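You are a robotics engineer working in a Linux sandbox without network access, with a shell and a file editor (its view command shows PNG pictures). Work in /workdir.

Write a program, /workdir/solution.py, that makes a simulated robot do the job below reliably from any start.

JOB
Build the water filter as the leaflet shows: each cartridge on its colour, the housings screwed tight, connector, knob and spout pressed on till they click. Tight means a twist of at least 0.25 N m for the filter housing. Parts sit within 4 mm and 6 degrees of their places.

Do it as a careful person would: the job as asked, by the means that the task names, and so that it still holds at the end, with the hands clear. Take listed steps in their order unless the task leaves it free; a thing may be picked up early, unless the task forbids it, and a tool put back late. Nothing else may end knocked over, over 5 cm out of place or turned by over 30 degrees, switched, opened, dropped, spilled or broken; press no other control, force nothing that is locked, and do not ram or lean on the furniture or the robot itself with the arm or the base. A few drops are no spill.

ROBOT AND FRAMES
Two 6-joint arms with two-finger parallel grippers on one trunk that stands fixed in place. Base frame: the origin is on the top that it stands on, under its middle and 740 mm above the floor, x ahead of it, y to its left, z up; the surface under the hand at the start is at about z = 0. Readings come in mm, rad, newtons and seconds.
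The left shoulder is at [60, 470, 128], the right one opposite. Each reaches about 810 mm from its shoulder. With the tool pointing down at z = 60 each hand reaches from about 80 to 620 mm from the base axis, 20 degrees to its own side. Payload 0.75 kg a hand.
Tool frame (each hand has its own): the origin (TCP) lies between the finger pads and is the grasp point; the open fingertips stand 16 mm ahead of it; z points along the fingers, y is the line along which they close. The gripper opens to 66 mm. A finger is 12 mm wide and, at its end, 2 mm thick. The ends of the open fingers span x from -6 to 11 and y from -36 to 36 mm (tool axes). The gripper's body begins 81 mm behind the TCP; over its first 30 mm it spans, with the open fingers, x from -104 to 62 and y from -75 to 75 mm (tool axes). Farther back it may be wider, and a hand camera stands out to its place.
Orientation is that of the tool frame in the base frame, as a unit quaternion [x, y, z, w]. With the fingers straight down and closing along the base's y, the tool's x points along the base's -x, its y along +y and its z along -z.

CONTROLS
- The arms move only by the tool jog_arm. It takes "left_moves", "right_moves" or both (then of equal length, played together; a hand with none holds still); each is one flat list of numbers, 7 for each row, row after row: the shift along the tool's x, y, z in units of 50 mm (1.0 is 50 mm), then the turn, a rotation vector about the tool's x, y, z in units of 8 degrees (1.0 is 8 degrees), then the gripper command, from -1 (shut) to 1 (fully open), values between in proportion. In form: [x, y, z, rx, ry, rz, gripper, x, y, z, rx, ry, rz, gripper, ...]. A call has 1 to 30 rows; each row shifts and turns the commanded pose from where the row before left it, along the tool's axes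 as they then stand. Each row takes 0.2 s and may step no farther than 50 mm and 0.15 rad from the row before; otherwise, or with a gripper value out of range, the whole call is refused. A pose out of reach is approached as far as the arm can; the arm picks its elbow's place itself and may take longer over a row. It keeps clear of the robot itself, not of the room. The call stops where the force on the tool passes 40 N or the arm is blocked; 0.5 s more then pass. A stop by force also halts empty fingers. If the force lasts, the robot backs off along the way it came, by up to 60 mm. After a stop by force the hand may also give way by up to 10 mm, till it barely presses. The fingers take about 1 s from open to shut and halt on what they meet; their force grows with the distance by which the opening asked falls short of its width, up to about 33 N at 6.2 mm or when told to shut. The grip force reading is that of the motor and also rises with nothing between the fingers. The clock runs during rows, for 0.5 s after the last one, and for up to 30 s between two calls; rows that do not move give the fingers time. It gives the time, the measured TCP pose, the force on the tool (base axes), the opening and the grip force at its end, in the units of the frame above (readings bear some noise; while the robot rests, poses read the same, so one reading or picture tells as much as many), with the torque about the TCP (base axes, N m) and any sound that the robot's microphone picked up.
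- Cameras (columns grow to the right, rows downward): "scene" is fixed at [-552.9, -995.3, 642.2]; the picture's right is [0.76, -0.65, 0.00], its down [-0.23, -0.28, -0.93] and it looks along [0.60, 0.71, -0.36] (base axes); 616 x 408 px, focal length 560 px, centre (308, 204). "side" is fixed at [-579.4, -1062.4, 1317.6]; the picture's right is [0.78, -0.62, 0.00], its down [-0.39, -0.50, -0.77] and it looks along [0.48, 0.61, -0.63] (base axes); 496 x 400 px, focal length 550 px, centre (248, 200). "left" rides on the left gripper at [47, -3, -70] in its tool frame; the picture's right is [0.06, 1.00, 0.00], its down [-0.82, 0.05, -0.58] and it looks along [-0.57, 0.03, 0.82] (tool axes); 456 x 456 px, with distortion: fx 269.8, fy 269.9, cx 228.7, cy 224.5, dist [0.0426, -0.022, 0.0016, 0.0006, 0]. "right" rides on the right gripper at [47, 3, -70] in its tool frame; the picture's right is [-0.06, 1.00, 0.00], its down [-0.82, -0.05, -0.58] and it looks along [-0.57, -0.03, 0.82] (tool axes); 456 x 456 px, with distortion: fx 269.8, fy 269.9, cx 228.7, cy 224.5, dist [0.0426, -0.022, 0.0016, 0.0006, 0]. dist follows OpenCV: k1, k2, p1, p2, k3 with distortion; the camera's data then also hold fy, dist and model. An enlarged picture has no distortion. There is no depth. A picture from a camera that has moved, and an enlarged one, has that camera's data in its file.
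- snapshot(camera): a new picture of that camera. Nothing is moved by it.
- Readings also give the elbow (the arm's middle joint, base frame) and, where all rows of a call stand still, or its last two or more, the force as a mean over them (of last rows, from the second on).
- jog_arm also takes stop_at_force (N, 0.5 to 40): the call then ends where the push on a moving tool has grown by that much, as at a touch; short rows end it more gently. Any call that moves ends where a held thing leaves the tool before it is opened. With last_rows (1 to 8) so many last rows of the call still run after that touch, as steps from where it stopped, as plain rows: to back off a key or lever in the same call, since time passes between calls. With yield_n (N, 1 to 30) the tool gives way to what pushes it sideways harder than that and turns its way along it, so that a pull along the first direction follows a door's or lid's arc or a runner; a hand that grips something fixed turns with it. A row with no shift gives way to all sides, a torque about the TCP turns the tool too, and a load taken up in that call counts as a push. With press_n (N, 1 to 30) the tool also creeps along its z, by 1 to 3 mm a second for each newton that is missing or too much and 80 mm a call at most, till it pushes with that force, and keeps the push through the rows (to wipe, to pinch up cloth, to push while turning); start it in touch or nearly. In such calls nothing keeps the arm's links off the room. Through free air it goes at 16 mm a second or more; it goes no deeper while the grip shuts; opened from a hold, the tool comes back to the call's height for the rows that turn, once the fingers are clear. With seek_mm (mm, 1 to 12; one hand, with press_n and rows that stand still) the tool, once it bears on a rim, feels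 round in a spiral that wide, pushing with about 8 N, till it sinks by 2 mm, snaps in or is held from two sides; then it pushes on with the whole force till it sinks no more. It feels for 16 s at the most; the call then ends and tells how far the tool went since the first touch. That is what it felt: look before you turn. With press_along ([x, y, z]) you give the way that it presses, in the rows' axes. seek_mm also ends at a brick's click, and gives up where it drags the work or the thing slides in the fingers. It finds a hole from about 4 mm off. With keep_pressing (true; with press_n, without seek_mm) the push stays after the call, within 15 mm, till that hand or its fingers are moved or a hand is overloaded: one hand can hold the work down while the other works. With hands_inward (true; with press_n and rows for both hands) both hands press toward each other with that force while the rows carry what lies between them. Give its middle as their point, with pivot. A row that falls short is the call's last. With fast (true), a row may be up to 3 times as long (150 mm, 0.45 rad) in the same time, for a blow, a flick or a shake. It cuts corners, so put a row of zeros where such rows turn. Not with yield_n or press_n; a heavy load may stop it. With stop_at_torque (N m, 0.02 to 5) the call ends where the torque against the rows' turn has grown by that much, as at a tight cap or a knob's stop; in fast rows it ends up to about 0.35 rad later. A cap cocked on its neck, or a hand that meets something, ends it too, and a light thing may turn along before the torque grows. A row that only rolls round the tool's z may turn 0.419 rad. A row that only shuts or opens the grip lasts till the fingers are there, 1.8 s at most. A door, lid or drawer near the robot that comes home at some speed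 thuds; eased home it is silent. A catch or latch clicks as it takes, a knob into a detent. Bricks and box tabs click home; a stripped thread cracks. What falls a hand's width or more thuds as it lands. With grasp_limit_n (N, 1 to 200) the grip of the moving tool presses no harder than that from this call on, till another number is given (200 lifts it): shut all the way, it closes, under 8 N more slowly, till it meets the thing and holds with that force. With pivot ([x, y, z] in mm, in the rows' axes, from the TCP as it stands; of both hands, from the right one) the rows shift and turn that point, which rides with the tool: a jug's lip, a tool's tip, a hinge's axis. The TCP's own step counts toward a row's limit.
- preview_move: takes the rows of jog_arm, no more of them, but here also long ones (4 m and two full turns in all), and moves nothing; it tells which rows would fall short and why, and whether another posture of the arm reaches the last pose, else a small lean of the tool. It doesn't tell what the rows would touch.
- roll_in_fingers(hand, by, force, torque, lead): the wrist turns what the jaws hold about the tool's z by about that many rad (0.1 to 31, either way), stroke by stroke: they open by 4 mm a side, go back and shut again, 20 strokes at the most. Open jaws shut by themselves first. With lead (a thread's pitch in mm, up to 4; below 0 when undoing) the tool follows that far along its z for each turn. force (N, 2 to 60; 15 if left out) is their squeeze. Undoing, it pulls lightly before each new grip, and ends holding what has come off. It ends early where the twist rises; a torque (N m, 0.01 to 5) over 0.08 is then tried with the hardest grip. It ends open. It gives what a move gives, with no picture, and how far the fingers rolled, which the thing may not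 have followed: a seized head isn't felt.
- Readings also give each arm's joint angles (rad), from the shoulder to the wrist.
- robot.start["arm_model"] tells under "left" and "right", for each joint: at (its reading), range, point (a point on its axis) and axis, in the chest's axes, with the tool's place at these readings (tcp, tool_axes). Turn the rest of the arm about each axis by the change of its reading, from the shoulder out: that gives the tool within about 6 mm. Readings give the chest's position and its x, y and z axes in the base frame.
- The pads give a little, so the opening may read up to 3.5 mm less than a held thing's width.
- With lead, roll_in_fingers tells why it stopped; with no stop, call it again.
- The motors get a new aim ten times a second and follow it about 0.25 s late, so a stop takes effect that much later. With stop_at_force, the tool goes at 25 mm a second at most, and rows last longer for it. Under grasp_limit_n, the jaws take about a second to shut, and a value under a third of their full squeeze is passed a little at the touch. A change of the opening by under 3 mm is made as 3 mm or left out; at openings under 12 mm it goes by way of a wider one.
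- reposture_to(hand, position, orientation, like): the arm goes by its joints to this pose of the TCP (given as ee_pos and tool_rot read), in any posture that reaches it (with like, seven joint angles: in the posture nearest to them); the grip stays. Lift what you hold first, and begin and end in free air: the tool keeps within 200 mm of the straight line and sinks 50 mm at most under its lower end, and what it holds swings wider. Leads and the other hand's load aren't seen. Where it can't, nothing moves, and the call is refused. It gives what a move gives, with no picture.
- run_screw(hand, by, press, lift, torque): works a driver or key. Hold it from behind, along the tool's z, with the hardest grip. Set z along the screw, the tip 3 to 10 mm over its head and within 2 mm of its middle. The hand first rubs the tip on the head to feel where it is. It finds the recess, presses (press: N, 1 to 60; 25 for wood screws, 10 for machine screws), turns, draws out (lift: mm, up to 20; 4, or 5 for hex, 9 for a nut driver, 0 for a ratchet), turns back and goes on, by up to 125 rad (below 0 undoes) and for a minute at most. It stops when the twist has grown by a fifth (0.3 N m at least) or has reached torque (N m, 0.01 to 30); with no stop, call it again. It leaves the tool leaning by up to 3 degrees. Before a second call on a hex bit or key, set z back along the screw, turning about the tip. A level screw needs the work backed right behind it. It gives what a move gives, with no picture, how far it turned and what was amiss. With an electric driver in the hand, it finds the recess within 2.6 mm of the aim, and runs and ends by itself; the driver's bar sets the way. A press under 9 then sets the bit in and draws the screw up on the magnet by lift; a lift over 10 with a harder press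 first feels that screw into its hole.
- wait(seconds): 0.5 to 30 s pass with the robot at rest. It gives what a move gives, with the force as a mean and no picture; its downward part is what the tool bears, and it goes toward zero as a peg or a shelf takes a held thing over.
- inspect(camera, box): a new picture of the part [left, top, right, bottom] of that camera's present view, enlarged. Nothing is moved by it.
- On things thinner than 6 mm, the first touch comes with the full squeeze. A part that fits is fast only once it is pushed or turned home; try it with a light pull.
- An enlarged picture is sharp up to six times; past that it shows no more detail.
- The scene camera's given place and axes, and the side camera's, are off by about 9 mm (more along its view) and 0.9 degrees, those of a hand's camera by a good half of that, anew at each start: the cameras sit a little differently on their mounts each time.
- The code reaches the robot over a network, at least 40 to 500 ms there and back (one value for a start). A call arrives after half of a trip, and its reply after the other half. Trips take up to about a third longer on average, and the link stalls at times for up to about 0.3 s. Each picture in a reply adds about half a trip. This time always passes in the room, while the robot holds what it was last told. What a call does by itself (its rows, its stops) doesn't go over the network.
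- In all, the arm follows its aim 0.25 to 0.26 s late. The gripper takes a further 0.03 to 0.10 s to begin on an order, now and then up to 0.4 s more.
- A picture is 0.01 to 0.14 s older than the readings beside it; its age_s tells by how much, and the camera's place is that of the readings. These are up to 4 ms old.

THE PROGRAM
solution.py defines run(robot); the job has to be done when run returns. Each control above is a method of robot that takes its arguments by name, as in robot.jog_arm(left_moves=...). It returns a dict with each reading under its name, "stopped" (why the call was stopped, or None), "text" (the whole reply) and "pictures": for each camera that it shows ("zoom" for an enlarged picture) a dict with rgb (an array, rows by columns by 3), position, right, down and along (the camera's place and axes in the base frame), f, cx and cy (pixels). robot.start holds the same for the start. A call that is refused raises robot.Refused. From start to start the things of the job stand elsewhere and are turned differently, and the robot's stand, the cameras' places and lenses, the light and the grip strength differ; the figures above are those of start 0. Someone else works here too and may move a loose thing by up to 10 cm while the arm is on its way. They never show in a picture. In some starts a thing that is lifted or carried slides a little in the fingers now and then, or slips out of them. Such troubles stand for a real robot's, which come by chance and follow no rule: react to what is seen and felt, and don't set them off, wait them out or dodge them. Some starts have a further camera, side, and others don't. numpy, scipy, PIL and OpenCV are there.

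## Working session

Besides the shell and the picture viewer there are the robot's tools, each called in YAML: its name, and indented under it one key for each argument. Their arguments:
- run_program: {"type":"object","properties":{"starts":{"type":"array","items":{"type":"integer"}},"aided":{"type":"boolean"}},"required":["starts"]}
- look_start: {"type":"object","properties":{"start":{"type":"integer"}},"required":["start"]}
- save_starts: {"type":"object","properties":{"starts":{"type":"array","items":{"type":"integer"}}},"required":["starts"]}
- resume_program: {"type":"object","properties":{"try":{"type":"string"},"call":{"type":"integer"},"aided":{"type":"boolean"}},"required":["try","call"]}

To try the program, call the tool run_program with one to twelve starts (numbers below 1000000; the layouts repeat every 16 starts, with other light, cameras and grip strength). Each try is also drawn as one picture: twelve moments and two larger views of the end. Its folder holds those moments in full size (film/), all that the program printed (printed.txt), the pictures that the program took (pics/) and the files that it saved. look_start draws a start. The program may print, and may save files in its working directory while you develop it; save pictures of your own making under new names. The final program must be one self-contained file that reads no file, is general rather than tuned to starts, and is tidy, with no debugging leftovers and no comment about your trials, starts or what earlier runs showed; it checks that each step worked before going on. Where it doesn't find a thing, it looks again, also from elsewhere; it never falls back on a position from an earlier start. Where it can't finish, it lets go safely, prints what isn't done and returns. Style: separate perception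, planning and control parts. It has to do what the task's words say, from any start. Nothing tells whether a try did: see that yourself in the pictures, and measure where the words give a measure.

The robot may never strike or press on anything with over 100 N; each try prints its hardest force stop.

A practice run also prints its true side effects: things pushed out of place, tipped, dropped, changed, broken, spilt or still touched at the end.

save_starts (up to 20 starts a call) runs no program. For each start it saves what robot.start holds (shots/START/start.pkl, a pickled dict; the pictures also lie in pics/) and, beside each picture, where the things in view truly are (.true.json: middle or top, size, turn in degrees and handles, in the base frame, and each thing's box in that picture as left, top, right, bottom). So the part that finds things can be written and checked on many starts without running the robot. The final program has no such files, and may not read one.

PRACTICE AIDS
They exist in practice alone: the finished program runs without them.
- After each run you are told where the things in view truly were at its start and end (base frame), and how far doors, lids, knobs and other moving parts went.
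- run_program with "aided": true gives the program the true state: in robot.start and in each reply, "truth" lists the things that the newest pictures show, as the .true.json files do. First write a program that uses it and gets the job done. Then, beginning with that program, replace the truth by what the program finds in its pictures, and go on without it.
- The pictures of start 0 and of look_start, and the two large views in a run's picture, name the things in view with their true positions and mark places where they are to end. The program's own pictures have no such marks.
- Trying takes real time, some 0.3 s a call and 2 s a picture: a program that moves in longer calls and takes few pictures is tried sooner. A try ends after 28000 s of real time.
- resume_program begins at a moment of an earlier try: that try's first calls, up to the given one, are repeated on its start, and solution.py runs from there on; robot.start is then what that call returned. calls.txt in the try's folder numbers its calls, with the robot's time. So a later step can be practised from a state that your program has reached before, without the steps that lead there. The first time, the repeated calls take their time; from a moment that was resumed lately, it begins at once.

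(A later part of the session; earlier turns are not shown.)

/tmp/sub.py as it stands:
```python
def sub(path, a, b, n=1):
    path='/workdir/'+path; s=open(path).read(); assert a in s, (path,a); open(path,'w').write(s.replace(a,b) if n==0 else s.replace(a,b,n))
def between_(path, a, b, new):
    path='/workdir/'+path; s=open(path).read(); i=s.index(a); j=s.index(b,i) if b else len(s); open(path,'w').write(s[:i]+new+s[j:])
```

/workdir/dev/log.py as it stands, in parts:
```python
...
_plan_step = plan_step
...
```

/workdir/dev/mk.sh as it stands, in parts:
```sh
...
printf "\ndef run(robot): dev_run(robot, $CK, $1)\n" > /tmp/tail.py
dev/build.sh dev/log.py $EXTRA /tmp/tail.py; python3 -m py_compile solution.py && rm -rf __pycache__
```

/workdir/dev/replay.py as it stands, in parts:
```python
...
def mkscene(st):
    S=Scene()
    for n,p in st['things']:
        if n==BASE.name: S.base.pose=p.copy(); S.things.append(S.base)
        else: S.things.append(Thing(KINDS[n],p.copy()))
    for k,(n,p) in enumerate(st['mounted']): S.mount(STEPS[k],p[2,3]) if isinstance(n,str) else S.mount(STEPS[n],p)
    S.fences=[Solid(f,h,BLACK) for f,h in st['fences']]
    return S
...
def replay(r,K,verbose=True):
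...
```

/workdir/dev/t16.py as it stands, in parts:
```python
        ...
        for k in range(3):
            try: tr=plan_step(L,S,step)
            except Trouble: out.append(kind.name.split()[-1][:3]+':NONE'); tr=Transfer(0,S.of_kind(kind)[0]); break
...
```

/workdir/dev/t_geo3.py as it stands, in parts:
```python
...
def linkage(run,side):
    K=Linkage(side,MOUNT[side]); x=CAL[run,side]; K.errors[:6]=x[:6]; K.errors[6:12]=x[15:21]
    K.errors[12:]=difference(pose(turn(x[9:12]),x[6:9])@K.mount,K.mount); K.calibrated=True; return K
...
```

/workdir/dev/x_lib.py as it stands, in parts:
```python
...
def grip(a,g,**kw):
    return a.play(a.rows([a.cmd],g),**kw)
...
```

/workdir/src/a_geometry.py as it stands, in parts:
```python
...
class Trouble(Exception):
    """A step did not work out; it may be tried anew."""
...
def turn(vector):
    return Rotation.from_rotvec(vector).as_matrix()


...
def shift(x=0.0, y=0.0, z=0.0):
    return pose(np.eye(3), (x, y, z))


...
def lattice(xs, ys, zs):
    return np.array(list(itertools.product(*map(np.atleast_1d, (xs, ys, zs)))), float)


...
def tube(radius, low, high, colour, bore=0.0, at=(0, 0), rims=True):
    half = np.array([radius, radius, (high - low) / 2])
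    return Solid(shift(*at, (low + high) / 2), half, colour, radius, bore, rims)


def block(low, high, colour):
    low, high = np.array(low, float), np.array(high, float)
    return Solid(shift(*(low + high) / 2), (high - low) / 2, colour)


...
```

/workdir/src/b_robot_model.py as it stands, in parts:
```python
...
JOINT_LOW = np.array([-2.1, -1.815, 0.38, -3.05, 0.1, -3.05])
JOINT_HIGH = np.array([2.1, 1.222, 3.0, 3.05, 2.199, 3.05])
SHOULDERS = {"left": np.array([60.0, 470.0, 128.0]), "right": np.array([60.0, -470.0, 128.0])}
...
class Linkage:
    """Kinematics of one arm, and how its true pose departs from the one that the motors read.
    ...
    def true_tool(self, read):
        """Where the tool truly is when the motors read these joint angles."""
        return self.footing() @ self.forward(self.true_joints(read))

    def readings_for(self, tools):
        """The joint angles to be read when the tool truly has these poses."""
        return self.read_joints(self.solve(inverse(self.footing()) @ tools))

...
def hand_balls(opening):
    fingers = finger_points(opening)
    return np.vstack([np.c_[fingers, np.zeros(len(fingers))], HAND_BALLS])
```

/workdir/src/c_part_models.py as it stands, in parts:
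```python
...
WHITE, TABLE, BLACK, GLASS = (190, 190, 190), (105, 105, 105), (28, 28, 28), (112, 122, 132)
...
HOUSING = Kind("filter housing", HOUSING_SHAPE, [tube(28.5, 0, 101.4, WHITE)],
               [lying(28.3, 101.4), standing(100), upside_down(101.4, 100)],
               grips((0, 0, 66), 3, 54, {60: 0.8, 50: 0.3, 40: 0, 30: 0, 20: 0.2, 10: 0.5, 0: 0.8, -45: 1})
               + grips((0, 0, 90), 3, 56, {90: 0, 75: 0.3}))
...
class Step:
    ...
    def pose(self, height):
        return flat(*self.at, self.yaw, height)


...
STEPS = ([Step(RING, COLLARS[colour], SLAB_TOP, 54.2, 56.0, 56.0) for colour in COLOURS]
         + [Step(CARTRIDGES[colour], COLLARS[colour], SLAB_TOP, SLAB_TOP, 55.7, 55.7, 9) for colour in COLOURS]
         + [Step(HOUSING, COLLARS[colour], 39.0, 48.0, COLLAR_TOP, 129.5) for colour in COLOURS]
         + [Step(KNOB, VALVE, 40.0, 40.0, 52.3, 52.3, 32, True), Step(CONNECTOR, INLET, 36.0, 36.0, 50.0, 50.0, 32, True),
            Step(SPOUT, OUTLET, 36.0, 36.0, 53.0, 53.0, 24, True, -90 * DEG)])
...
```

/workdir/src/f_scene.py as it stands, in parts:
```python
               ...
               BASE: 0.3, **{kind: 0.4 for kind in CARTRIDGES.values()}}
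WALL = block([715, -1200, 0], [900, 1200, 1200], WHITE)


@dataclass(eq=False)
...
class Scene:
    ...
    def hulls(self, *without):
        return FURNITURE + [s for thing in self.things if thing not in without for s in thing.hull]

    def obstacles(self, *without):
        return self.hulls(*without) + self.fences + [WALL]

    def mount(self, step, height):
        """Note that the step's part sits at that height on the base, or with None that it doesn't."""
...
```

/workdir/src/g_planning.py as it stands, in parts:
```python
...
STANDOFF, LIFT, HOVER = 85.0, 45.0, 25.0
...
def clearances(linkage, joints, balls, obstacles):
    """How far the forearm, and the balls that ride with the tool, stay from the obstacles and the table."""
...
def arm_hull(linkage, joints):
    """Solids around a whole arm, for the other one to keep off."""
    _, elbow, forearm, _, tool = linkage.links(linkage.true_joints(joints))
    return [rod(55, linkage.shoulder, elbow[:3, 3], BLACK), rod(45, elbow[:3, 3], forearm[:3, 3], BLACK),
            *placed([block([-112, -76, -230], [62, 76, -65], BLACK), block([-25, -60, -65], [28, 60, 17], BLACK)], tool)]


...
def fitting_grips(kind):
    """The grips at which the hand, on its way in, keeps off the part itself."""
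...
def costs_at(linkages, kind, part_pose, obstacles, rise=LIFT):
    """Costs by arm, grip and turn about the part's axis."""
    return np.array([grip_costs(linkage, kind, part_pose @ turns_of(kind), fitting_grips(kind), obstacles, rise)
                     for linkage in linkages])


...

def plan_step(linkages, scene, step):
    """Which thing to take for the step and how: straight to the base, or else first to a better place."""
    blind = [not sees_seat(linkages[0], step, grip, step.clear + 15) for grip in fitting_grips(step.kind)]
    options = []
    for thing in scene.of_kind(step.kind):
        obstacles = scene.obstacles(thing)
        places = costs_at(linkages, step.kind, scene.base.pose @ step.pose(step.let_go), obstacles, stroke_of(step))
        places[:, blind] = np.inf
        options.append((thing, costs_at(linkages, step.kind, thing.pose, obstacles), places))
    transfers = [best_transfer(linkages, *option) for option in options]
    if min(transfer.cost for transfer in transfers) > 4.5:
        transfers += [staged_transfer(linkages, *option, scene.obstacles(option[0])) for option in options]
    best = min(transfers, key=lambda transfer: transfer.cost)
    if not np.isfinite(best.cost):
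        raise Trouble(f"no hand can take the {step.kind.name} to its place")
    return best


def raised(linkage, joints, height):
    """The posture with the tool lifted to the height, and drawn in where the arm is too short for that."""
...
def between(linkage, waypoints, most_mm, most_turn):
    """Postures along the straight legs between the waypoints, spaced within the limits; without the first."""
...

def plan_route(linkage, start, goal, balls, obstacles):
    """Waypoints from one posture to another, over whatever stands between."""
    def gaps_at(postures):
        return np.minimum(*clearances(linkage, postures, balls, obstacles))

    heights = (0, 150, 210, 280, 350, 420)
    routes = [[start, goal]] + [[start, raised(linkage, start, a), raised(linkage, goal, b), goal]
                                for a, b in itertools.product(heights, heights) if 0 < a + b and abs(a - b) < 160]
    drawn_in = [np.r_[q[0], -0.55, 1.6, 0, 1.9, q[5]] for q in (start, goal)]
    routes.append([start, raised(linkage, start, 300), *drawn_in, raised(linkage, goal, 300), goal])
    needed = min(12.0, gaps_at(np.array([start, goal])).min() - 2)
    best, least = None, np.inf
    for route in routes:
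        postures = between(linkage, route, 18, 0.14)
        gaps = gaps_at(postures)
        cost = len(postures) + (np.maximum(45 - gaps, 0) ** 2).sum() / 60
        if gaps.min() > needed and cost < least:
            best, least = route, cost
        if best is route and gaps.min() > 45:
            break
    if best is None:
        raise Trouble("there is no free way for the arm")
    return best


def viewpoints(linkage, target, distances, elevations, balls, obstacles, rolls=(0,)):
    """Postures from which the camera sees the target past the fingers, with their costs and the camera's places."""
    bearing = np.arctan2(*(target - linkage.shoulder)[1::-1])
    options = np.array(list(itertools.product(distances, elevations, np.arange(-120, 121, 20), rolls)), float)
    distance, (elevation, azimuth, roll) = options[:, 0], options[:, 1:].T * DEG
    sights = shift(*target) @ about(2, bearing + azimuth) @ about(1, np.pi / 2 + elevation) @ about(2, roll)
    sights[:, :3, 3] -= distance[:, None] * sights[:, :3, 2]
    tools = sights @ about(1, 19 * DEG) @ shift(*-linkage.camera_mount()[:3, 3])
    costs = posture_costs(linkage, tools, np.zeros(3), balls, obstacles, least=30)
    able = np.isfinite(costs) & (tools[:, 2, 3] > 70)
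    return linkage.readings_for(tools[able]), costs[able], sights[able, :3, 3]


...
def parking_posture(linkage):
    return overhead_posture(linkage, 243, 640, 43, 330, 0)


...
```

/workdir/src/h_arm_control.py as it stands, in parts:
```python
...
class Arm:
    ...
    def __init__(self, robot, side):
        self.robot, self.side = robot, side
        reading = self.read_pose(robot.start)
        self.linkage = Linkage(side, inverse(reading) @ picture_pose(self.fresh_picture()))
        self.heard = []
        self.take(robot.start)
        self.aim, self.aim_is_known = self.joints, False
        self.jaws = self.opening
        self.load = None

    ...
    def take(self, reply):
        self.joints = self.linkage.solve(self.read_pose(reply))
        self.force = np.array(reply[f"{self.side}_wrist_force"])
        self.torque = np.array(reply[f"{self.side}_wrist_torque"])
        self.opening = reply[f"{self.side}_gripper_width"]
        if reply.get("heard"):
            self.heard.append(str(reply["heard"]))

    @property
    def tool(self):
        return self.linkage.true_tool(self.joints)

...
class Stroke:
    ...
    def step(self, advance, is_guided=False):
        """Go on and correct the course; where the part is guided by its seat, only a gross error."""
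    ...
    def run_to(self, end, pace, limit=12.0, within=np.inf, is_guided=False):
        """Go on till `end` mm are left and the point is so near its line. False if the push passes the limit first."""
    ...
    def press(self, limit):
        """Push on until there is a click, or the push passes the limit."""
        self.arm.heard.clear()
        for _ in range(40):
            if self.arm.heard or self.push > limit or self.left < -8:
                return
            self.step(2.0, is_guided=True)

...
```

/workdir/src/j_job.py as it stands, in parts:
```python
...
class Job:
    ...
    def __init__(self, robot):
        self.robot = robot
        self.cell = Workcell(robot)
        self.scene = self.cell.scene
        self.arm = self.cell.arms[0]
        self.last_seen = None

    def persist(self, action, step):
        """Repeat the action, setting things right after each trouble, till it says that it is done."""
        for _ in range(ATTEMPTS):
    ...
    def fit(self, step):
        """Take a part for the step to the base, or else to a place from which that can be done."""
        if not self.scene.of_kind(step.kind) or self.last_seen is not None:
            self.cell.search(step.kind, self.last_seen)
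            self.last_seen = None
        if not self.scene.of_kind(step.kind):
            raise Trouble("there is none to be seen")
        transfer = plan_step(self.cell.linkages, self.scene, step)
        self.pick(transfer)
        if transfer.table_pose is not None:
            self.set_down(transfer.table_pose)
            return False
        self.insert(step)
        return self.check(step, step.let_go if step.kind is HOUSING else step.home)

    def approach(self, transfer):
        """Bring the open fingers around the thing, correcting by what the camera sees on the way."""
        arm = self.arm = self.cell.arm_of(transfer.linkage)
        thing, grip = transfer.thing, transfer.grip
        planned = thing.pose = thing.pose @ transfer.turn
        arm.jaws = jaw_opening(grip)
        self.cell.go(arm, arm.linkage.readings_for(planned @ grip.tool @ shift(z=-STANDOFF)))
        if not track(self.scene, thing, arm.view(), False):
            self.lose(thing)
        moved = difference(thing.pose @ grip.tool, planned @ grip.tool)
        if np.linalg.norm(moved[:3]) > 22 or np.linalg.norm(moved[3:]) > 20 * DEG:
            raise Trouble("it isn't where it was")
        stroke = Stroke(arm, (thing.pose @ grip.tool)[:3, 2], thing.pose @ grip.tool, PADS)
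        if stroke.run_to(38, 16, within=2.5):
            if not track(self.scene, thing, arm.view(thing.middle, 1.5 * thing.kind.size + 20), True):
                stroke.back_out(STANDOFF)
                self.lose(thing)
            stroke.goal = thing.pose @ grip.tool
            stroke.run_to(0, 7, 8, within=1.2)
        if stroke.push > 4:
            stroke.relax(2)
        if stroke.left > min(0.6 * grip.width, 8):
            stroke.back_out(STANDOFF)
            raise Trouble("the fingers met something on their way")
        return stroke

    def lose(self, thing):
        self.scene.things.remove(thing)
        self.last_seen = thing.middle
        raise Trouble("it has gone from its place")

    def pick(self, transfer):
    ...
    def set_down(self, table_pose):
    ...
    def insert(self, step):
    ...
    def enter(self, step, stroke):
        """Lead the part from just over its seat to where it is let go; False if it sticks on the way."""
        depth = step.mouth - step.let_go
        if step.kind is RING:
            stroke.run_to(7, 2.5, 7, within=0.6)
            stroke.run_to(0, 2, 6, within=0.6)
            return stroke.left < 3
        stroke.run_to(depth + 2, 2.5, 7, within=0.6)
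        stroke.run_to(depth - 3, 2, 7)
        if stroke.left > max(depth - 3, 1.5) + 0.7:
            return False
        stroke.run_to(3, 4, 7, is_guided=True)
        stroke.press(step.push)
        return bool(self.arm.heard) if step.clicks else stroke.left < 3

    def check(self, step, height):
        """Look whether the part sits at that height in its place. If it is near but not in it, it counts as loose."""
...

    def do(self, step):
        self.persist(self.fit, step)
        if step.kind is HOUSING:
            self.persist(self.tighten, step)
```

```bash
cd /workdir/dev; cat > t17.py <<'EOF'
exec(open('/workdir/dev/replay.py').read())
def load_ck(run,i):
    st=pickle.load(open(glob.glob(f'/workdir/runs/{run}*')[0]+'/ck%02d.pkl'%i,'rb')); L=[]
    for side,a in zip(SHOULDERS,st['arms']):
        k=Linkage(side,a['mount']); k.errors=a['errors']; k.calibrated=True; L.append(k)
    return st,L,mkscene(st['scene'])
if __name__=='__main__' and sys.argv[0].endswith('t17.py'):
    st,L,S=load_ck('036',10); print(st['parked'],[a['aim'] for a in st['arms']])
    tr=plan_step(L,S,STEPS[10]); goal=tr.linkage.readings_for(tr.thing.pose@tr.turn@tr.grip.tool@shift(z=-STANDOFF))
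    print(goal, L[0].true_tool(goal))
    for k,(a,b) in ((1,(st['arms'][1]['aim'],parking_posture(L[1]))),(0,(st['arms'][0]['aim'],goal))):
        o=1-k; ob=S.obstacles()+arm_hull(L[o],parking_posture(L[o])); balls=hand_balls(66)
        print(k,clearances(L[k],np.array([a,b]),balls,ob),clearances(L[k],np.array([a,b]),hand_balls(37),ob))
        try: print(len(plan_route(L[k],a,b,balls,ob)))
        except Trouble as e: print(e)
    for h in (0,150,210,280,350,420):
        q=raised(L[0],goal,h); print(h,q,L[0].true_tool(q)[:3,3],np.minimum(*clearances(L[0],between(L[0],[goal,q],18,.14),balls,ob)).round())
        print(np.minimum(*clearances(L[0],between(L[0],[q,raised(L[0],a,h)],18,.14),balls,ob)).round())
EOF
python3 t17.py
```

```text
[True, False] [array([ 0.69, -0.31,  1.56,  0.12,  1.89, -0.02]), array([ 1.07,  0.27,  1.43,  0.  ,  1.4 , -0.46])]
[-1.59  0.4   1.7   0.92  0.69  1.79] [[  0.57  -0.67   0.48 164.14]
 [ -0.51  -0.74  -0.43 -44.51]
 [  0.64  -0.    -0.77  80.2 ]
 [  0.     0.     0.     1.  ]]
1 (array([35.63, 43.  ]), array([142.62, 313.  ])) (array([34.93, 43.  ]), array([142.92, 313.  ]))
2
0 (array([43.  ,  9.66]), array([313.  ,  66.54])) (array([43.  ,  9.66]), array([313.  ,  66.54]))
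there is no free way for the arm
0 [-1.59  0.4   1.7   0.92  0.69  1.79] [164.14 -44.51  80.2 ] [10.]
[ 17.  26.  23.  13.   8.  -1.  -9. -21. -25. -21. -14.  -7.   3.   2.   5.   9.  12.  18.  25.  34.  43.  43.  43.  43.  43.  43.  43.  43.  43.  43.  43.  43.  43.  43.  43.  43.  43.  43.  43.
  43.  43.  43.  43.  43.  43.  43.  43.  43.  43.  43.  43.  43.  43.  43.  43.  43.  43.  43.  43.  43.  43.  43.  43.  43.  43.  43.  43.  43.  43.  43.  43.  43.  43.  43.  43.  43.]
150 [-1.59  0.31  1.6   0.92  0.79  1.79] [175.04 -52.36 154.84] [ 8.  7.  6.  9. 17.]
[27. 30. 20. 15. 14. 17. 18. 18. 20. 23. 29. 37. 43. 43. 43. 43. 43. 43. 43. 43. 43. 43. 43. 43. 43. 43. 43. 43. 43. 43. 43. 43. 43. 43. 43. 43. 43. 43. 43. 43. 43. 43. 43. 43. 43. 43. 43. 43. 43.
 43. 43. 43. 43. 43. 43. 43. 43. 43. 43. 43. 43. 43. 43. 43. 43. 43. 43. 43. 43. 43. 43. 43. 43. 43. 43.]
210 [-1.59  0.26  1.47  0.92  0.9   1.79] [185.   -57.75 227.63] [ 7.  5.  4. 10. 19. 31. 43. 43. 43.]
[43. 43. 43. 43. 43. 43. 43. 43. 43. 43. 43. 43. 43. 43. 43. 43. 43. 43. 43. 43. 43. 43. 43. 43. 43. 43. 43. 43. 43. 43. 43. 43. 43. 43. 43. 43. 43. 43. 43. 43. 43. 43. 43. 43. 43. 43. 43. 43. 43.
 43. 43. 43. 43. 43. 43. 43. 43. 43. 43. 43. 43. 43. 43. 43. 43. 43. 43. 43. 43. 43. 43. 43. 43. 43.]
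280 [-1.59  0.25  1.26  0.92  1.04  1.79] [195.5  -61.33 312.04] [ 6.  4.  2.  8. 18. 30. 43. 43. 43. 43. 43. 43. 43. 43.]
[43. 43. 43. 43. 43. 43. 43. 43. 43. 43. 43. 43. 43. 43. 43. 43. 43. 43. 43. 43. 43. 43. 43. 43. 43. 43. 43. 43. 43. 43. 43. 43. 43. 43. 43. 43. 43. 43. 43. 43. 43. 43. 43. 43. 43. 43. 43. 43. 43.
 43. 43. 43. 43. 43. 43. 43. 43. 43. 43. 43. 43. 43. 43. 43. 43. 43. 43. 43. 43. 43. 43. 43. 43.]
350 [-1.59  0.31  0.93  0.92  1.2   1.79] [204.73 -62.52 395.38] [ 5.  2.  0.  4. 14. 26. 39. 43. 43. 43. 43. 43. 43. 43. 43. 43. 43. 43. 43. 43.]
[43. 43. 43. 43. 43. 43. 43. 43. 43. 43. 43. 43. 43. 43. 43. 43. 43. 43. 43. 43. 43. 43. 43. 43. 43. 43. 43. 43. 43. 43. 43. 43. 43. 43. 43. 43. 43. 43. 43. 43. 43. 43. 43. 43. 43. 43. 43. 43. 43.
 43. 43. 43. 43. 43. 43. 43. 43. 43. 43. 43. 43. 43. 43. 43. 43. 43. 43. 43. 43. 43. 43. 43.]
420 [-1.59  0.34  0.62  0.92  1.37  1.79] [210.06 -32.61 474.9 ] [ 5.  2. -1.  3. 13. 25. 38. 43. 43. 43. 43. 43. 43. 43. 43. 43. 43. 43. 43. 43. 43. 43. 43. 43. 43. 43.]
[43. 43. 43. 43. 43. 43. 43. 43. 43. 43. 43. 43. 43. 43. 43. 43. 43. 43. 43. 43. 43. 43. 43. 43. 43. 43. 43. 43. 43. 43. 43. 43. 43. 43. 43. 43. 43. 43. 43. 43. 43. 43. 43. 43. 43. 43. 43. 43. 43.
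 43. 43. 43. 43. 43. 43. 43. 43. 43. 43. 43. 43. 43. 43. 43. 43. 43.]
```

```bash
cd /workdir; ls -l --time-style=+%H:%M:%S runs/*/printed.txt | awk '{print $6,$7}' | tail -32; nproc; cat /tmp/sub.py; cat dev/t_lay.py
```

```text
16:51:42 runs/019_start3/printed.txt
16:54:04 runs/020_start3/printed.txt
16:59:35 runs/021_start3/printed.txt
17:00:27 runs/022_start3/printed.txt
17:21:15 runs/023_start3/printed.txt
17:23:40 runs/024_start3/printed.txt
17:26:08 runs/025_start3/printed.txt
17:28:41 runs/026_start3/printed.txt
17:32:01 runs/027_start3/printed.txt
17:31:58 runs/027_start6/printed.txt
17:39:16 runs/028_start3/printed.txt
17:46:33 runs/029_start0/printed.txt
17:46:30 runs/029_start1/printed.txt
17:49:24 runs/030_start2/printed.txt
17:49:20 runs/030_start3/printed.txt
17:49:23 runs/030_start4/printed.txt
17:49:35 runs/030_start5/printed.txt
17:49:08 runs/030_start6/printed.txt
17:49:33 runs/030_start7/printed.txt
17:49:25 runs/030_start8/printed.txt
17:52:11 runs/031_start10/printed.txt
17:51:56 runs/031_start11/printed.txt
17:51:46 runs/031_start12/printed.txt
17:51:54 runs/031_start13/printed.txt
17:50:53 runs/031_start14/printed.txt
17:52:08 runs/031_start15/printed.txt
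17:51:52 runs/031_start9/printed.txt
18:50:34 runs/032_start3/printed.txt
18:58:52 runs/033_start3/printed.txt
19:08:08 runs/034_start3/printed.txt
19:13:42 runs/035_start3/printed.txt
19:27:19 runs/036_start3/printed.txt
2
def sub(path, a, b, n=1):
    path='/workdir/'+path; s=open(path).read(); assert a in s, (path,a); open(path,'w').write(s.replace(a,b) if n==0 else s.replace(a,b,n))
def between_(path, a, b, new):
    path='/workdir/'+path; s=open(path).read(); i=s.index(a); j=s.index(b,i) if b else len(s); open(path,'w').write(s[:i]+new+s[j:])
import json,glob,numpy as np,pickle
ALL={}
for s in range(16):
    d={}
    for f in sorted(glob.glob(f'/workdir/shots/{s}/pics/*.true.json')):
        x=json.load(open(f))
        for t in (x if isinstance(x,list) else x['things']): d[(t['name'],tuple(t['centre']))]=t
    ALL[s]=list(d.values())
if __name__=='__main__':
  for s in range(16):
    st=pickle.load(open(f'/workdir/shots/{s}/start.pkl','rb'))
    print(s,'L',np.round(st['left_ee_pos']),'R',np.round(st['right_ee_pos']),list(st['pictures']))
    ab={'filter base':'BASE','sealing ring':'r','filter housing':'H','hose connector':'con','flow knob':'knob','filter spout':'spout','sediment cartridge':'cY','carbon cartridge':'cK','mineral cartridge':'cB'}
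    print('   ',' '.join(f"{ab[t['name']]}({t['centre'][0]:.0f},{t['centre'][1]:.0f}"+(f",{t['yaw']:.0f}" if ab[t['name']] in('BASE','H','con','spout') else '')+(f",t{t['tilt']}" if ab[t['name']] in('H','con') and t['tilt']!=90 else '')+")" for t in sorted(ALL[s],key=lambda t:t['name']) if t['name'] in ab))
    print('    other:',' '.join(f"{t['name']}({t['centre'][0]:.0f},{t['centre'][1]:.0f})" for t in ALL[s] if t['name'] not in ab))
```

```bash
cd /workdir; cat > /tmp/e.py <<'EOF'
exec(open('/tmp/sub.py').read())
between_('src/g_planning.py','def plan_route(','def viewpoints(','''def way_out(linkage, joints, gaps_at):
    """Postures that lead from a narrow place towards free air."""
    steps = np.c_[lattice(*[(0, -0.025, 0.025)] * 3), np.zeros((27, 3))]
    way = [joints]
    while len(way) < 9 and gaps_at(way[-1]) < 30:
        options = np.clip(way[-1] + steps, JOINT_LOW + 0.03, JOINT_HIGH - 0.03)
        way.append(options[gaps_at(options).argmax()])
    return way


def routes_between(linkage, first, last):
    """Ways from the first waypoints to the last ones: straight, at several heights, and with the arm drawn in."""
    start, goal, heights = first[-1], last[0], (0, 150, 210, 280, 350, 420)
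    middles = [[]] + [[raised(linkage, start, a), raised(linkage, goal, b)]
                      for a, b in itertools.product(heights, heights) if 0 < a + b and abs(a - b) < 160]
    drawn_in = [np.r_[q[0], -0.55, 1.6, 0, 1.9, q[5]] for q in (start, goal)]
    middles.append([raised(linkage, start, 300), *drawn_in, raised(linkage, goal, 300)])
    return [first + middle + last for middle in middles]


def plan_route(linkage, start, goal, balls, obstacles):
    """Waypoints from one posture to another, over whatever stands between."""
    def gaps_at(postures):
        return np.minimum(*clearances(linkage, postures, balls, obstacles))

    needed = min(12.0, gaps_at(np.array([start, goal])).min() - 2)
    for first, last in (([start], [goal]), (way_out(linkage, start, gaps_at), way_out(linkage, goal, gaps_at)[::-1])):
        best, least = None, np.inf
        for route in routes_between(linkage, first, last):
            postures = between(linkage, route, 18, 0.14)
            gaps = gaps_at(postures)
            cost = len(postures) + (np.maximum(45 - gaps, 0) ** 2).sum() / 60
            if gaps.min() > needed and cost < least:
                best, least = route, cost
            if best is route and gaps.min() > 40:
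                break
        if best is not None:
            return best
    raise Trouble("there is no free way for the arm")


''')
sub('src/g_planning.py','''def plan_step(linkages, scene, step):
    """Which thing to take for the step and how: straight to the base, or else first to a better place."""
''','''def plan_step(linkages, scene, step, failures):
    """Which thing to take for the step and how: straight to the base, or else first to a better place.

    The transfers that have failed make their arm and grip dearer.
    """
    shunned = np.array([[[1.5 * sum(tried.linkage is linkage and tried.grip is grip for tried in failures)]
                         for grip in fitting_grips(step.kind)] for linkage in linkages])
''')
sub('src/g_planning.py','costs_at(linkages, step.kind, thing.pose, obstacles), places))','costs_at(linkages, step.kind, thing.pose, obstacles) + shunned, places))')
sub('src/f_scene.py','return self.hulls(*without) + self.fences + [WALL]','return self.hulls(*without) + self.fences + [WALL, AROUND_POLE]')
sub('src/f_scene.py','WALL = block([715, -1200, 0], [900, 1200, 1200], WHITE)\n','WALL = block([715, -1200, 0], [900, 1200, 1200], WHITE)\nAROUND_POLE = tube(54, 0, 150, BLACK)\n')
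sub('src/j_job.py','''        self.last_seen = None

    def persist''','''        self.last_seen = None
        self.failures = []

    def persist''')
sub('src/j_job.py','''        transfer = plan_step(self.cell.linkages, self.scene, step)
        self.pick(transfer)
        if transfer.table_pose is not None:
            self.set_down(transfer.table_pose)
            return False
        self.insert(step)
        return self.check(step, step.let_go if step.kind is HOUSING else step.home)
''','''        transfer = plan_step(self.cell.linkages, self.scene, step, self.failures)
        self.failures.append(transfer)
        self.pick(transfer)
        if transfer.table_pose is not None:
            self.set_down(transfer.table_pose)
            self.failures.pop()
            return False
        self.insert(step)
        if step.clicks:
            self.scene.mount(step, step.home)
        return step.clicks or self.check(step, step.let_go if step.kind is HOUSING else step.home)
''')
sub('src/j_job.py','''        self.last_seen = thing.middle
''','''        self.last_seen = thing.middle
        self.failures.clear()
''')
sub('src/j_job.py','''            raise Trouble("it isn't where it was")''','''            self.failures.clear()
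            raise Trouble("it isn't where it was")''')
sub('src/j_job.py','''    def do(self, step):
''','''    def do(self, step):
        self.failures = []
''')
sub('src/j_job.py','''        stroke.run_to(depth + 2, 2.5, 7, within=0.6)
''','''        self.arm.has_clicked = False
        stroke.run_to(depth + 2, 2.5, 7, within=0.6)
''')
sub('src/j_job.py','bool(self.arm.heard)','self.arm.has_clicked')
sub('src/h_arm_control.py','''        self.heard = []
''','''        self.has_clicked = False
''')
sub('src/h_arm_control.py','''        if reply.get("heard"):
            self.heard.append(str(reply["heard"]))
''','''        self.has_clicked |= any(sound in str(reply.get("heard")) for sound in ("snap", "click"))
''')
sub('src/h_arm_control.py','''        self.arm.heard.clear()
''','')
sub('src/h_arm_control.py','self.arm.heard or','self.arm.has_clicked or')
sub('dev/log.py','''def plan_step(linkages, scene, step):
    tr = _plan_step(linkages, scene, step)''','''def plan_step(linkages, scene, step, failures):
    tr = _plan_step(linkages, scene, step, failures)''')
sub('dev/t16.py','plan_step(L,S,step)','plan_step(L,S,step,[])')
sub('dev/t17.py','STEPS[10])','STEPS[10],[])')
EOF
python3 /tmp/e.py; cd dev; python3 t17.py | head -10; cd ..; dev/mk.sh None 036_start3 10
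```

```text
[True, False] [array([ 0.69, -0.31,  1.56,  0.12,  1.89, -0.02]), array([ 1.07,  0.27,  1.43,  0.  ,  1.4 , -0.46])]
[-1.46  0.54  1.27  0.36  1.06  2.37] [[  0.7   -0.67   0.25 185.15]
 [ -0.63  -0.74  -0.23 -63.55]
 [  0.34  -0.    -0.94  97.78]
 [  0.     0.     0.     1.  ]]
1 (array([35.63, 43.  ]), array([142.62, 313.  ])) (array([34.93, 43.  ]), array([142.92, 313.  ]))
2
0 (array([43.  , 16.21]), array([313.  ,  81.46])) (array([43.  , 16.21]), array([313.  ,  81.46]))
4
0 [-1.46  0.54  1.27  0.36  1.06  2.37] [185.15 -63.55  97.78] [16.]
resume at call 981
```

resume_program:
  try: "036_start3"
  call: 981
  aided: true

```text
start 3: the program ran to its end; ended at 1843 s after 473 calls; force stops 0; side effects: none; picture: runs/037_start3/film.png
truly, at the start (base frame, mm): filter base middle [295.0, 50.0, 29.0], turned -90.0 degrees; sealing ring middle [184.0, 354.0, 17.0], turned -93.0 degrees; sediment cartridge middle [458.0, 473.0, 48.0], turned 139.0 degrees; sealing ring middle [274.0, 350.0, 17.0], turned -93.0 degrees; carbon cartridge middle [131.0, 250.0, 48.0], turned 101.0 degrees; sealing ring middle [364.0, 345.0, 17.0], turned -93.0 degrees; mineral cartridge middle [446.0, 275.0, 48.0], turned 49.0 degrees; filter housing middle [233.0, -371.0, 28.0], turned -117.0 degrees; filter housing middle [446.0, -166.0, 28.0], turned 78.0 degrees; filter housing middle [430.0, 106.0, 28.0], turned 121.0 degrees; hose connector middle [209.0, -84.0, 10.0], turned 137.0 degrees; flow knob middle [457.0, -64.0, 11.0], turned -126.0 degrees; filter spout middle [504.0, -369.0, 85.0], turned -41.0 degrees; ribbed board middle [274.0, 350.0, 7.0], turned -93.0 degrees; filter leaflet middle [609.0, 50.0, 133.0], turned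 -90.0 degrees; spout holder middle [483.0, -333.0, 13.0], turned -101.0 degrees
truly, at the end (base frame, mm): filter base middle [295.0, 50.0, 29.0], turned -90.0 degrees; sealing ring middle [294.0, -15.0, 37.0], turned -105.0 degrees; sediment cartridge middle [295.0, 156.0, 82.0], turned 35.0 degrees; sealing ring middle [295.0, 155.0, 37.0], turned -33.0 degrees; carbon cartridge middle [296.0, 70.0, 82.0], turned 175.0 degrees; sealing ring middle [295.0, 70.0, 36.0], turned -60.0 degrees; mineral cartridge middle [295.0, -15.0, 82.0], turned -26.0 degrees; filter housing middle [295.0, -15.0, 90.0], turned -49.0 degrees; filter housing middle [295.0, 155.0, 90.0], turned -60.0 degrees; filter housing middle [295.0, 70.0, 90.0], turned 170.0 degrees; hose connector middle [295.0, 217.0, 61.0], turned -27.0 degrees; flow knob middle [271.0, -84.0, 52.0], turned 133.0 degrees; filter spout middle [504.0, -369.0, 85.0], turned -41.0 degrees; spout holder middle [483.0, -333.0, 13.0], turned -101.0 degrees; valve shroud middle [370.0, -500.0, 14.0], turned -90.0 degrees; valve shroud middle [370.0, -595.0, 14.0], turned -90.0 degrees
 0. 0.] at [297.8  49.1  28.6] TRUE [295.  50.  29.] y-90 t0 z[0.0, 58.0]
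  enter False left 13.3 push 7 call 1107
  enter False left 14.3 push 9 call 1131
hose connector: it doesn't go into its place
 plan hose connector at [109. 161.] L slope 40 cost 1.4 
  enter False left 13.2 push 7 call 1201
  enter False left 13.5 push 8 call 1219
  enter False left 13.2 push 8 call 1239
  enter False left 13.1 push 9 call 1259
  enter False left 13.3 push 10 call 1283
  HEARD snap call 1312
  enter True left -1.1 push 11 call 1312
STEP 11 call 1318 t 1599 real 1257
 plan filter spout at [ 514. -363.] R slope 90 cost 0.4 
   track #20 False 0.66/0.20/120 d[0. 0. 0.] r[0. 0. 0.] at [ 512.5 -363.2  118.8] TRUE [ 504. -369.   85.] y-41 t3 z[4.0, 167.0]
filter spout: it has gone from its place
 plan filter spout at [ 513. -363.] R slope 90 cost 0.4 
   track #25 False 0.69/0.20/122 d[0. 0. 0.] r[0. 0. 0.] at [ 510.9 -364.7  119.4] TRUE [ 504. -369.   85.] y-41 t3 z[4.0, 167.0]
filter spout: it has gone from its place
 plan filter spout at [ 513. -363.] R slope 90 cost 0.4 
   track #30 False 0.68/0.22/120 d[0. 0. 0.] r[0. 0. 0.] at [ 511.2 -364.5  119.6] TRUE [ 504. -369.   85.] y-41 t3 z[4.0, 167.0]
filter spout: it has gone from its place
 plan filter spout at [ 513. -363.] R slope 90 cost 0.4 
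   track #35 False 0.71/0.20/122 d[0. 0. 0.] r[0. 0. 0.] at [ 510.4 -365.   118.4] TRUE [ 504. -369.   85.] y-41 t3 z[4.0, 167.0]
filter spout: it has gone from its place
 plan filter spout at [ 513. -363.] R slope 90 cost 0.4 
   track #40 False 0.68/0.20/122 d[0. 0. 0.] r[0. 0. 0.] at [ 511.1 -364.4  119.2] TRUE [ 504. -369.   85.] y-41 t3 z[4.0, 167.0]
filter spout: it has gone from its place
 plan filter spout at [ 513. -363.] R slope 90 cost 0.4 
   track #45 False 0.69/0.19/122 d[0. 0. 0.] r[0. 0. 0.] at [ 511.2 -364.4  119.4] TRUE [ 504. -369.   85.] y-41 t3 z[4.0, 167.0]
filter spout: it has gone from its place
 plan filter spout at [ 513. -364.] R slope 90 cost 0.4 
   track #50 False 0.69/0.18/130 d[0. 0. 0.] r[0. 0. 0.] at [ 511.1 -364.7  119.8] TRUE [ 504. -369.   85.] y-41 t3 z[4.0, 167.0]
filter spout: it has gone from its place
call 1454 ev_run
    job.do(STEPS[i])
    ~~~~~~^^^^^^^^^^
  File "solution.py", line 2197, in do
    self.persist(self.fit, step)
    ~~~~~~~~~~~~^^^^^^^^^^^^^^^^
  File "solution.py", line 1955, in persist
    raise Trouble(f"the {step.kind.name} didn't get into its place")
<run_path>.Trouble: the filter spout didn't get into its place
```

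```bash
cd /workdir; grep -v '^      ' runs/037_start3/trace.txt | cut -c1-230 | grep -v '  > ' | head -50
```

```text
STEP 10 call 984 t 1258 real 665
 plan hose connector at [211. -87.] L slope 20 cost 2.7 
   track #0 True 0.64/0.61/88 0.50/0.59/88 0.10/0.32/92 0.25/0.42/96 0.14/0.10/87 0.65/0.61/88 0.07/0.31/93 d[ 1.  -0.4  0.3] r[0.  0.  0.2] at [212.2 -87.6   8.9] TRUE [209. -84.  10.] y137 t90 z[0.0, 19.0]
   track #1 True 0.61/0.62/160 d[ 0.4 -0.2 -0.8] r[ 0.  0. -0.] at [212.6 -87.8   8.1] TRUE [209. -84.  10.] y137 t90 z[0.0, 19.0]
   track_base #2 True 0.50/0.49/82 0.59/0.49/85 d[1.  0.1 0.2] r[ 0.5 -0.5 -0.2] at [296.7  48.7  28.6] TRUE [295.  50.  29.] y-90 t0 z[0.0, 58.0]
   track_load #2 True 0.66/0.00/60 0.69/0.00/60 0.42/0.00/74 0.68/0.00/60 0.44/0.00/76 0.39/0.00/74 0.41/0.00/78 d[-0.9  0.5  0.6] r[ 0.  -0.7 -0.1] at [297.7 215.1  99.1] TRUE [298. 218. 101.] y66 t0 z[75.0, 126.0]
   track_base #3 True 0.51/0.53/50 d[ 1.3  0.6 -0.3] r[ 0.  -0.1  0.2] at [297.9  49.3  28.3] TRUE [295.  50.  29.] y-90 t0 z[0.0, 58.0]
   track_load #3 True 0.56/0.00/86 0.59/0.00/86 d[-0.2  0.1  0.4] r[ 0.  -0.6 -0.1] at [294.9 215.9  81.7] TRUE [295. 218.  83.] y66 t1 z[58.0, 109.0]
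  enter False left 13.4 push 8 call 1028
   track_base #4 False 0.48/0.57/58 d[0. 0. 0.] r[0. 0. 0.] at [297.9  49.3  28.3] TRUE [295.  50.  29.] y-90 t0 z[0.0, 58.0]
  enter False left 13.6 push 7 call 1047
   track_base #5 True 0.53/0.53/60 d[-0.1 -0.2  0.3] r[ 0.  -0.1 -0.1] at [297.8  49.1  28.6] TRUE [295.  50.  29.] y-90 t0 z[0.0, 58.0]
   track_load #5 True 0.59/0.00/86 0.58/0.00/85 d[-0.1 -0.   0.2] r[ 0.1 -0.3 -0.1] at [296.6 215.6  84.6] TRUE [297. 218.  86.] y66 t2 z[61.0, 111.0]
  enter False left 13.3 push 9 call 1065
   track_base #6 False 0.49/0.54/60 d[0. 0. 0.] r[0. 0. 0.] at [297.8  49.1  28.6] TRUE [295.  50.  29.] y-90 t0 z[0.0, 58.0]
  enter False left 13.2 push 9 call 1088
   track_base #7 False 0.45/0.54/57 d[0. 0. 0.] r[0. 0. 0.] at [297.8  49.1  28.6] TRUE [295.  50.  29.] y-90 t0 z[0.0, 58.0]
  enter False left 13.3 push 7 call 1107
   track_base #8 True 0.51/0.56/60 d[-1.7 -0.8 -0.1] r[-0.2  0.1 -0.3] at [296.1  48.4  28.5] TRUE [295.  50.  29.] y-90 t0 z[0.0, 58.0]
   track_load #8 True 0.55/0.00/88 0.58/0.00/88 d[-1.9  0.1  2.3] r[-0.1 -1.4  0.3] at [297.1 213.4  83.8] TRUE [299. 218.  85.] y66 t2 z[59.0, 110.0]
  enter False left 14.3 push 9 call 1131
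   track_load #9 True 0.44/0.00/61 0.40/0.00/61 0.46/0.00/60 0.41/0.00/60 0.42/0.00/60 0.37/0.00/58 0.39/0.00/72 d[ 0.2 -0.1  0.1] r[ 0.  -0.2 -0. ] at [110.1 160.6  55.6] TRUE [110. 161.  59.] y-49 t93 z[48.0, 70.0]
 plan hose connector at [109. 161.] L slope 40 cost 1.4 
   track #10 True 0.77/0.72/95 0.75/0.72/95 0.14/0.44/91 0.23/0.50/87 0.07/0.29/97 0.60/0.69/94 0.16/0.44/91 d[ 6.8  6.1 -2. ] r[-0.1 -0.  -1. ] at [115.7 167.1   7.4] TRUE [116. 167.   9.] y29 t90 z[-4.0, 23.0]
   track #11 True 0.62/0.73/166 d[0.3 0.  1.4] r[0.  0.  0.3] at [116.1 167.2   8.8] TRUE [116. 167.   9.] y29 t90 z[-4.0, 23.0]
   track_base #12 True 0.73/0.51/64 0.75/0.51/68 d[-0.3  0.6  0.5] r[ 0.1  0.4 -0. ] at [296.   49.   29.1] TRUE [295.  50.  29.] y-90 t0 z[0.0, 58.0]
   track_load #12 True 0.41/0.00/62 0.39/0.00/67 0.39/0.00/63 0.37/0.00/68 0.43/0.00/67 0.26/0.00/69 0.30/0.00/70 d[-1.2  0.4  0. ] r[ 0.1  0.7 -0.1] at [295.5 214.7  98. ] TRUE [295. 216.  99.] y-26 t2 z[74.0, 124.0]
   track_base #13 True 0.68/0.55/70 d[ 0.7  0.2 -0.3] r[ 0.  -0.3  0. ] at [296.6  49.2  28.8] TRUE [295.  50.  29.] y-90 t0 z[0.0, 58.0]
   track_load #13 True 0.44/0.00/97 0.49/0.00/107 0.52/0.00/107 0.50/0.00/106 0.35/0.00/112 0.49/0.00/106 0.39/0.00/107 d[-1.7 -0.1  2.6] r[ 0.4 -2.6 -0.4] at [295.2 215.1  83.6] TRUE [296. 218.  85.] y-26 t1 z[60.0, 111.0]
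  enter False left 13.2 push 7 call 1201
   track_base #14 True 0.69/0.57/71 d[ 0.   0.1 -0.2] r[ 0.1 -0.   0. ] at [296.6  49.3  28.6] TRUE [295.  50.  29.] y-90 t0 z[0.0, 58.0]
   track_load #14 True 0.23/0.00/113 0.62/0.00/119 0.63/0.00/119 0.61/0.00/121 0.61/0.00/110 0.57/0.00/120 0.57/0.00/110 d[2.3 0.2 0.9] r[-0.2 -0.9  0.3] at [297.3 217.   80.8] TRUE [297. 219.  82.] y-27 t3 z[57.0, 108.0]
  enter False left 13.5 push 8 call 1219
   track_base #15 True 0.68/0.58/72 d[-0.3 -0.2  0.1] r[-0.   0.1 -0. ] at [296.4  49.1  28.7] TRUE [295.  50.  29.] y-90 t0 z[0.0, 58.0]
   track_load #15 True 0.57/0.00/121 0.56/0.00/121 d[ 0.6 -0.1 -0.1] r[-0.   2.3  0. ] at [296.4 216.2  83.5] TRUE [297. 218.  85.] y-27 t4 z[59.0, 111.0]
  enter False left 13.2 push 8 call 1239
   track_base #16 True 0.64/0.55/70 d[ 0.4 -0.  -0.1] r[ 0.1 -0.1  0.1] at [296.7  49.   28.6] TRUE [295.  50.  29.] y-90 t0 z[0.0, 58.0]
   track_load #16 True 0.61/0.00/119 0.60/0.00/119 d[-0.   0.   0.1] r[-0.1  0.6  0.1] at [296.  215.3  83.3] TRUE [297. 218.  85.] y-27 t2 z[60.0, 111.0]
  enter False left 13.1 push 9 call 1259
   track_base #17 True 0.69/0.55/72 d[-0.3 -0.1  0.1] r[-0.1  0.1 -0. ] at [296.4  48.9  28.7] TRUE [295.  50.  29.] y-90 t0 z[0.0, 58.0]
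   track_load #17 True 0.62/0.00/120 0.59/0.00/120 d[ 0.1  0.  -0.1] r[-0.   0.2  0. ] at [296.2 217.6  83.4] TRUE [297. 220.  85.] y-27 t2 z[60.0, 111.0]
  enter False left 13.3 push 10 call 1283
   track_base #18 True 0.67/0.56/72 d[-0.1  0.4  0. ] r[ 0.  -0.  -0.1] at [296.3  49.3  28.8] TRUE [295.  50.  29.] y-90 t0 z[0.0, 58.0]
   track_load #18 True 0.58/0.00/120 0.57/0.00/120 d[ 0.1 -0.  -0.1] r[ 0.  0. -0.] at [297.  215.8  83.9] TRUE [298. 218.  86.] y-27 t1 z[60.0, 111.0]
  HEARD snap call 1312
  enter True left -1.1 push 11 call 1312
STEP 11 call 1318 t 1599 real 1257
 plan filter spout at [ 514. -363.] R slope 90 cost 0.4 
   track #19 True 0.69/0.39/80 d[-1.6  1.1 -0.1] r[ 1.  -0.  -0.7] at [ 512.5 -363.2  118.8] TRUE [ 504. -369.   85.] y-41 t3 z[4.0, 167.0]
   track #20 False 0.66/0.20/120 d[0. 0. 0.] r[0. 0. 0.] at [ 512.5 -363.2  118.8] TRUE [ 504. -369.   85.] y-41 t3 z[4.0, 167.0]
```

```bash
cd /workdir/dev; python3 replay.py 037 2 3 4 12 18 20
```

```text
[('track_base', True), ('track_load', True)]
[('track_base', True), ('track_load', True)]
[('track_base', False)]
[('track_base', True), ('track_load', True)]
[('track_base', True), ('track_load', True)]
[('track', False)]
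```

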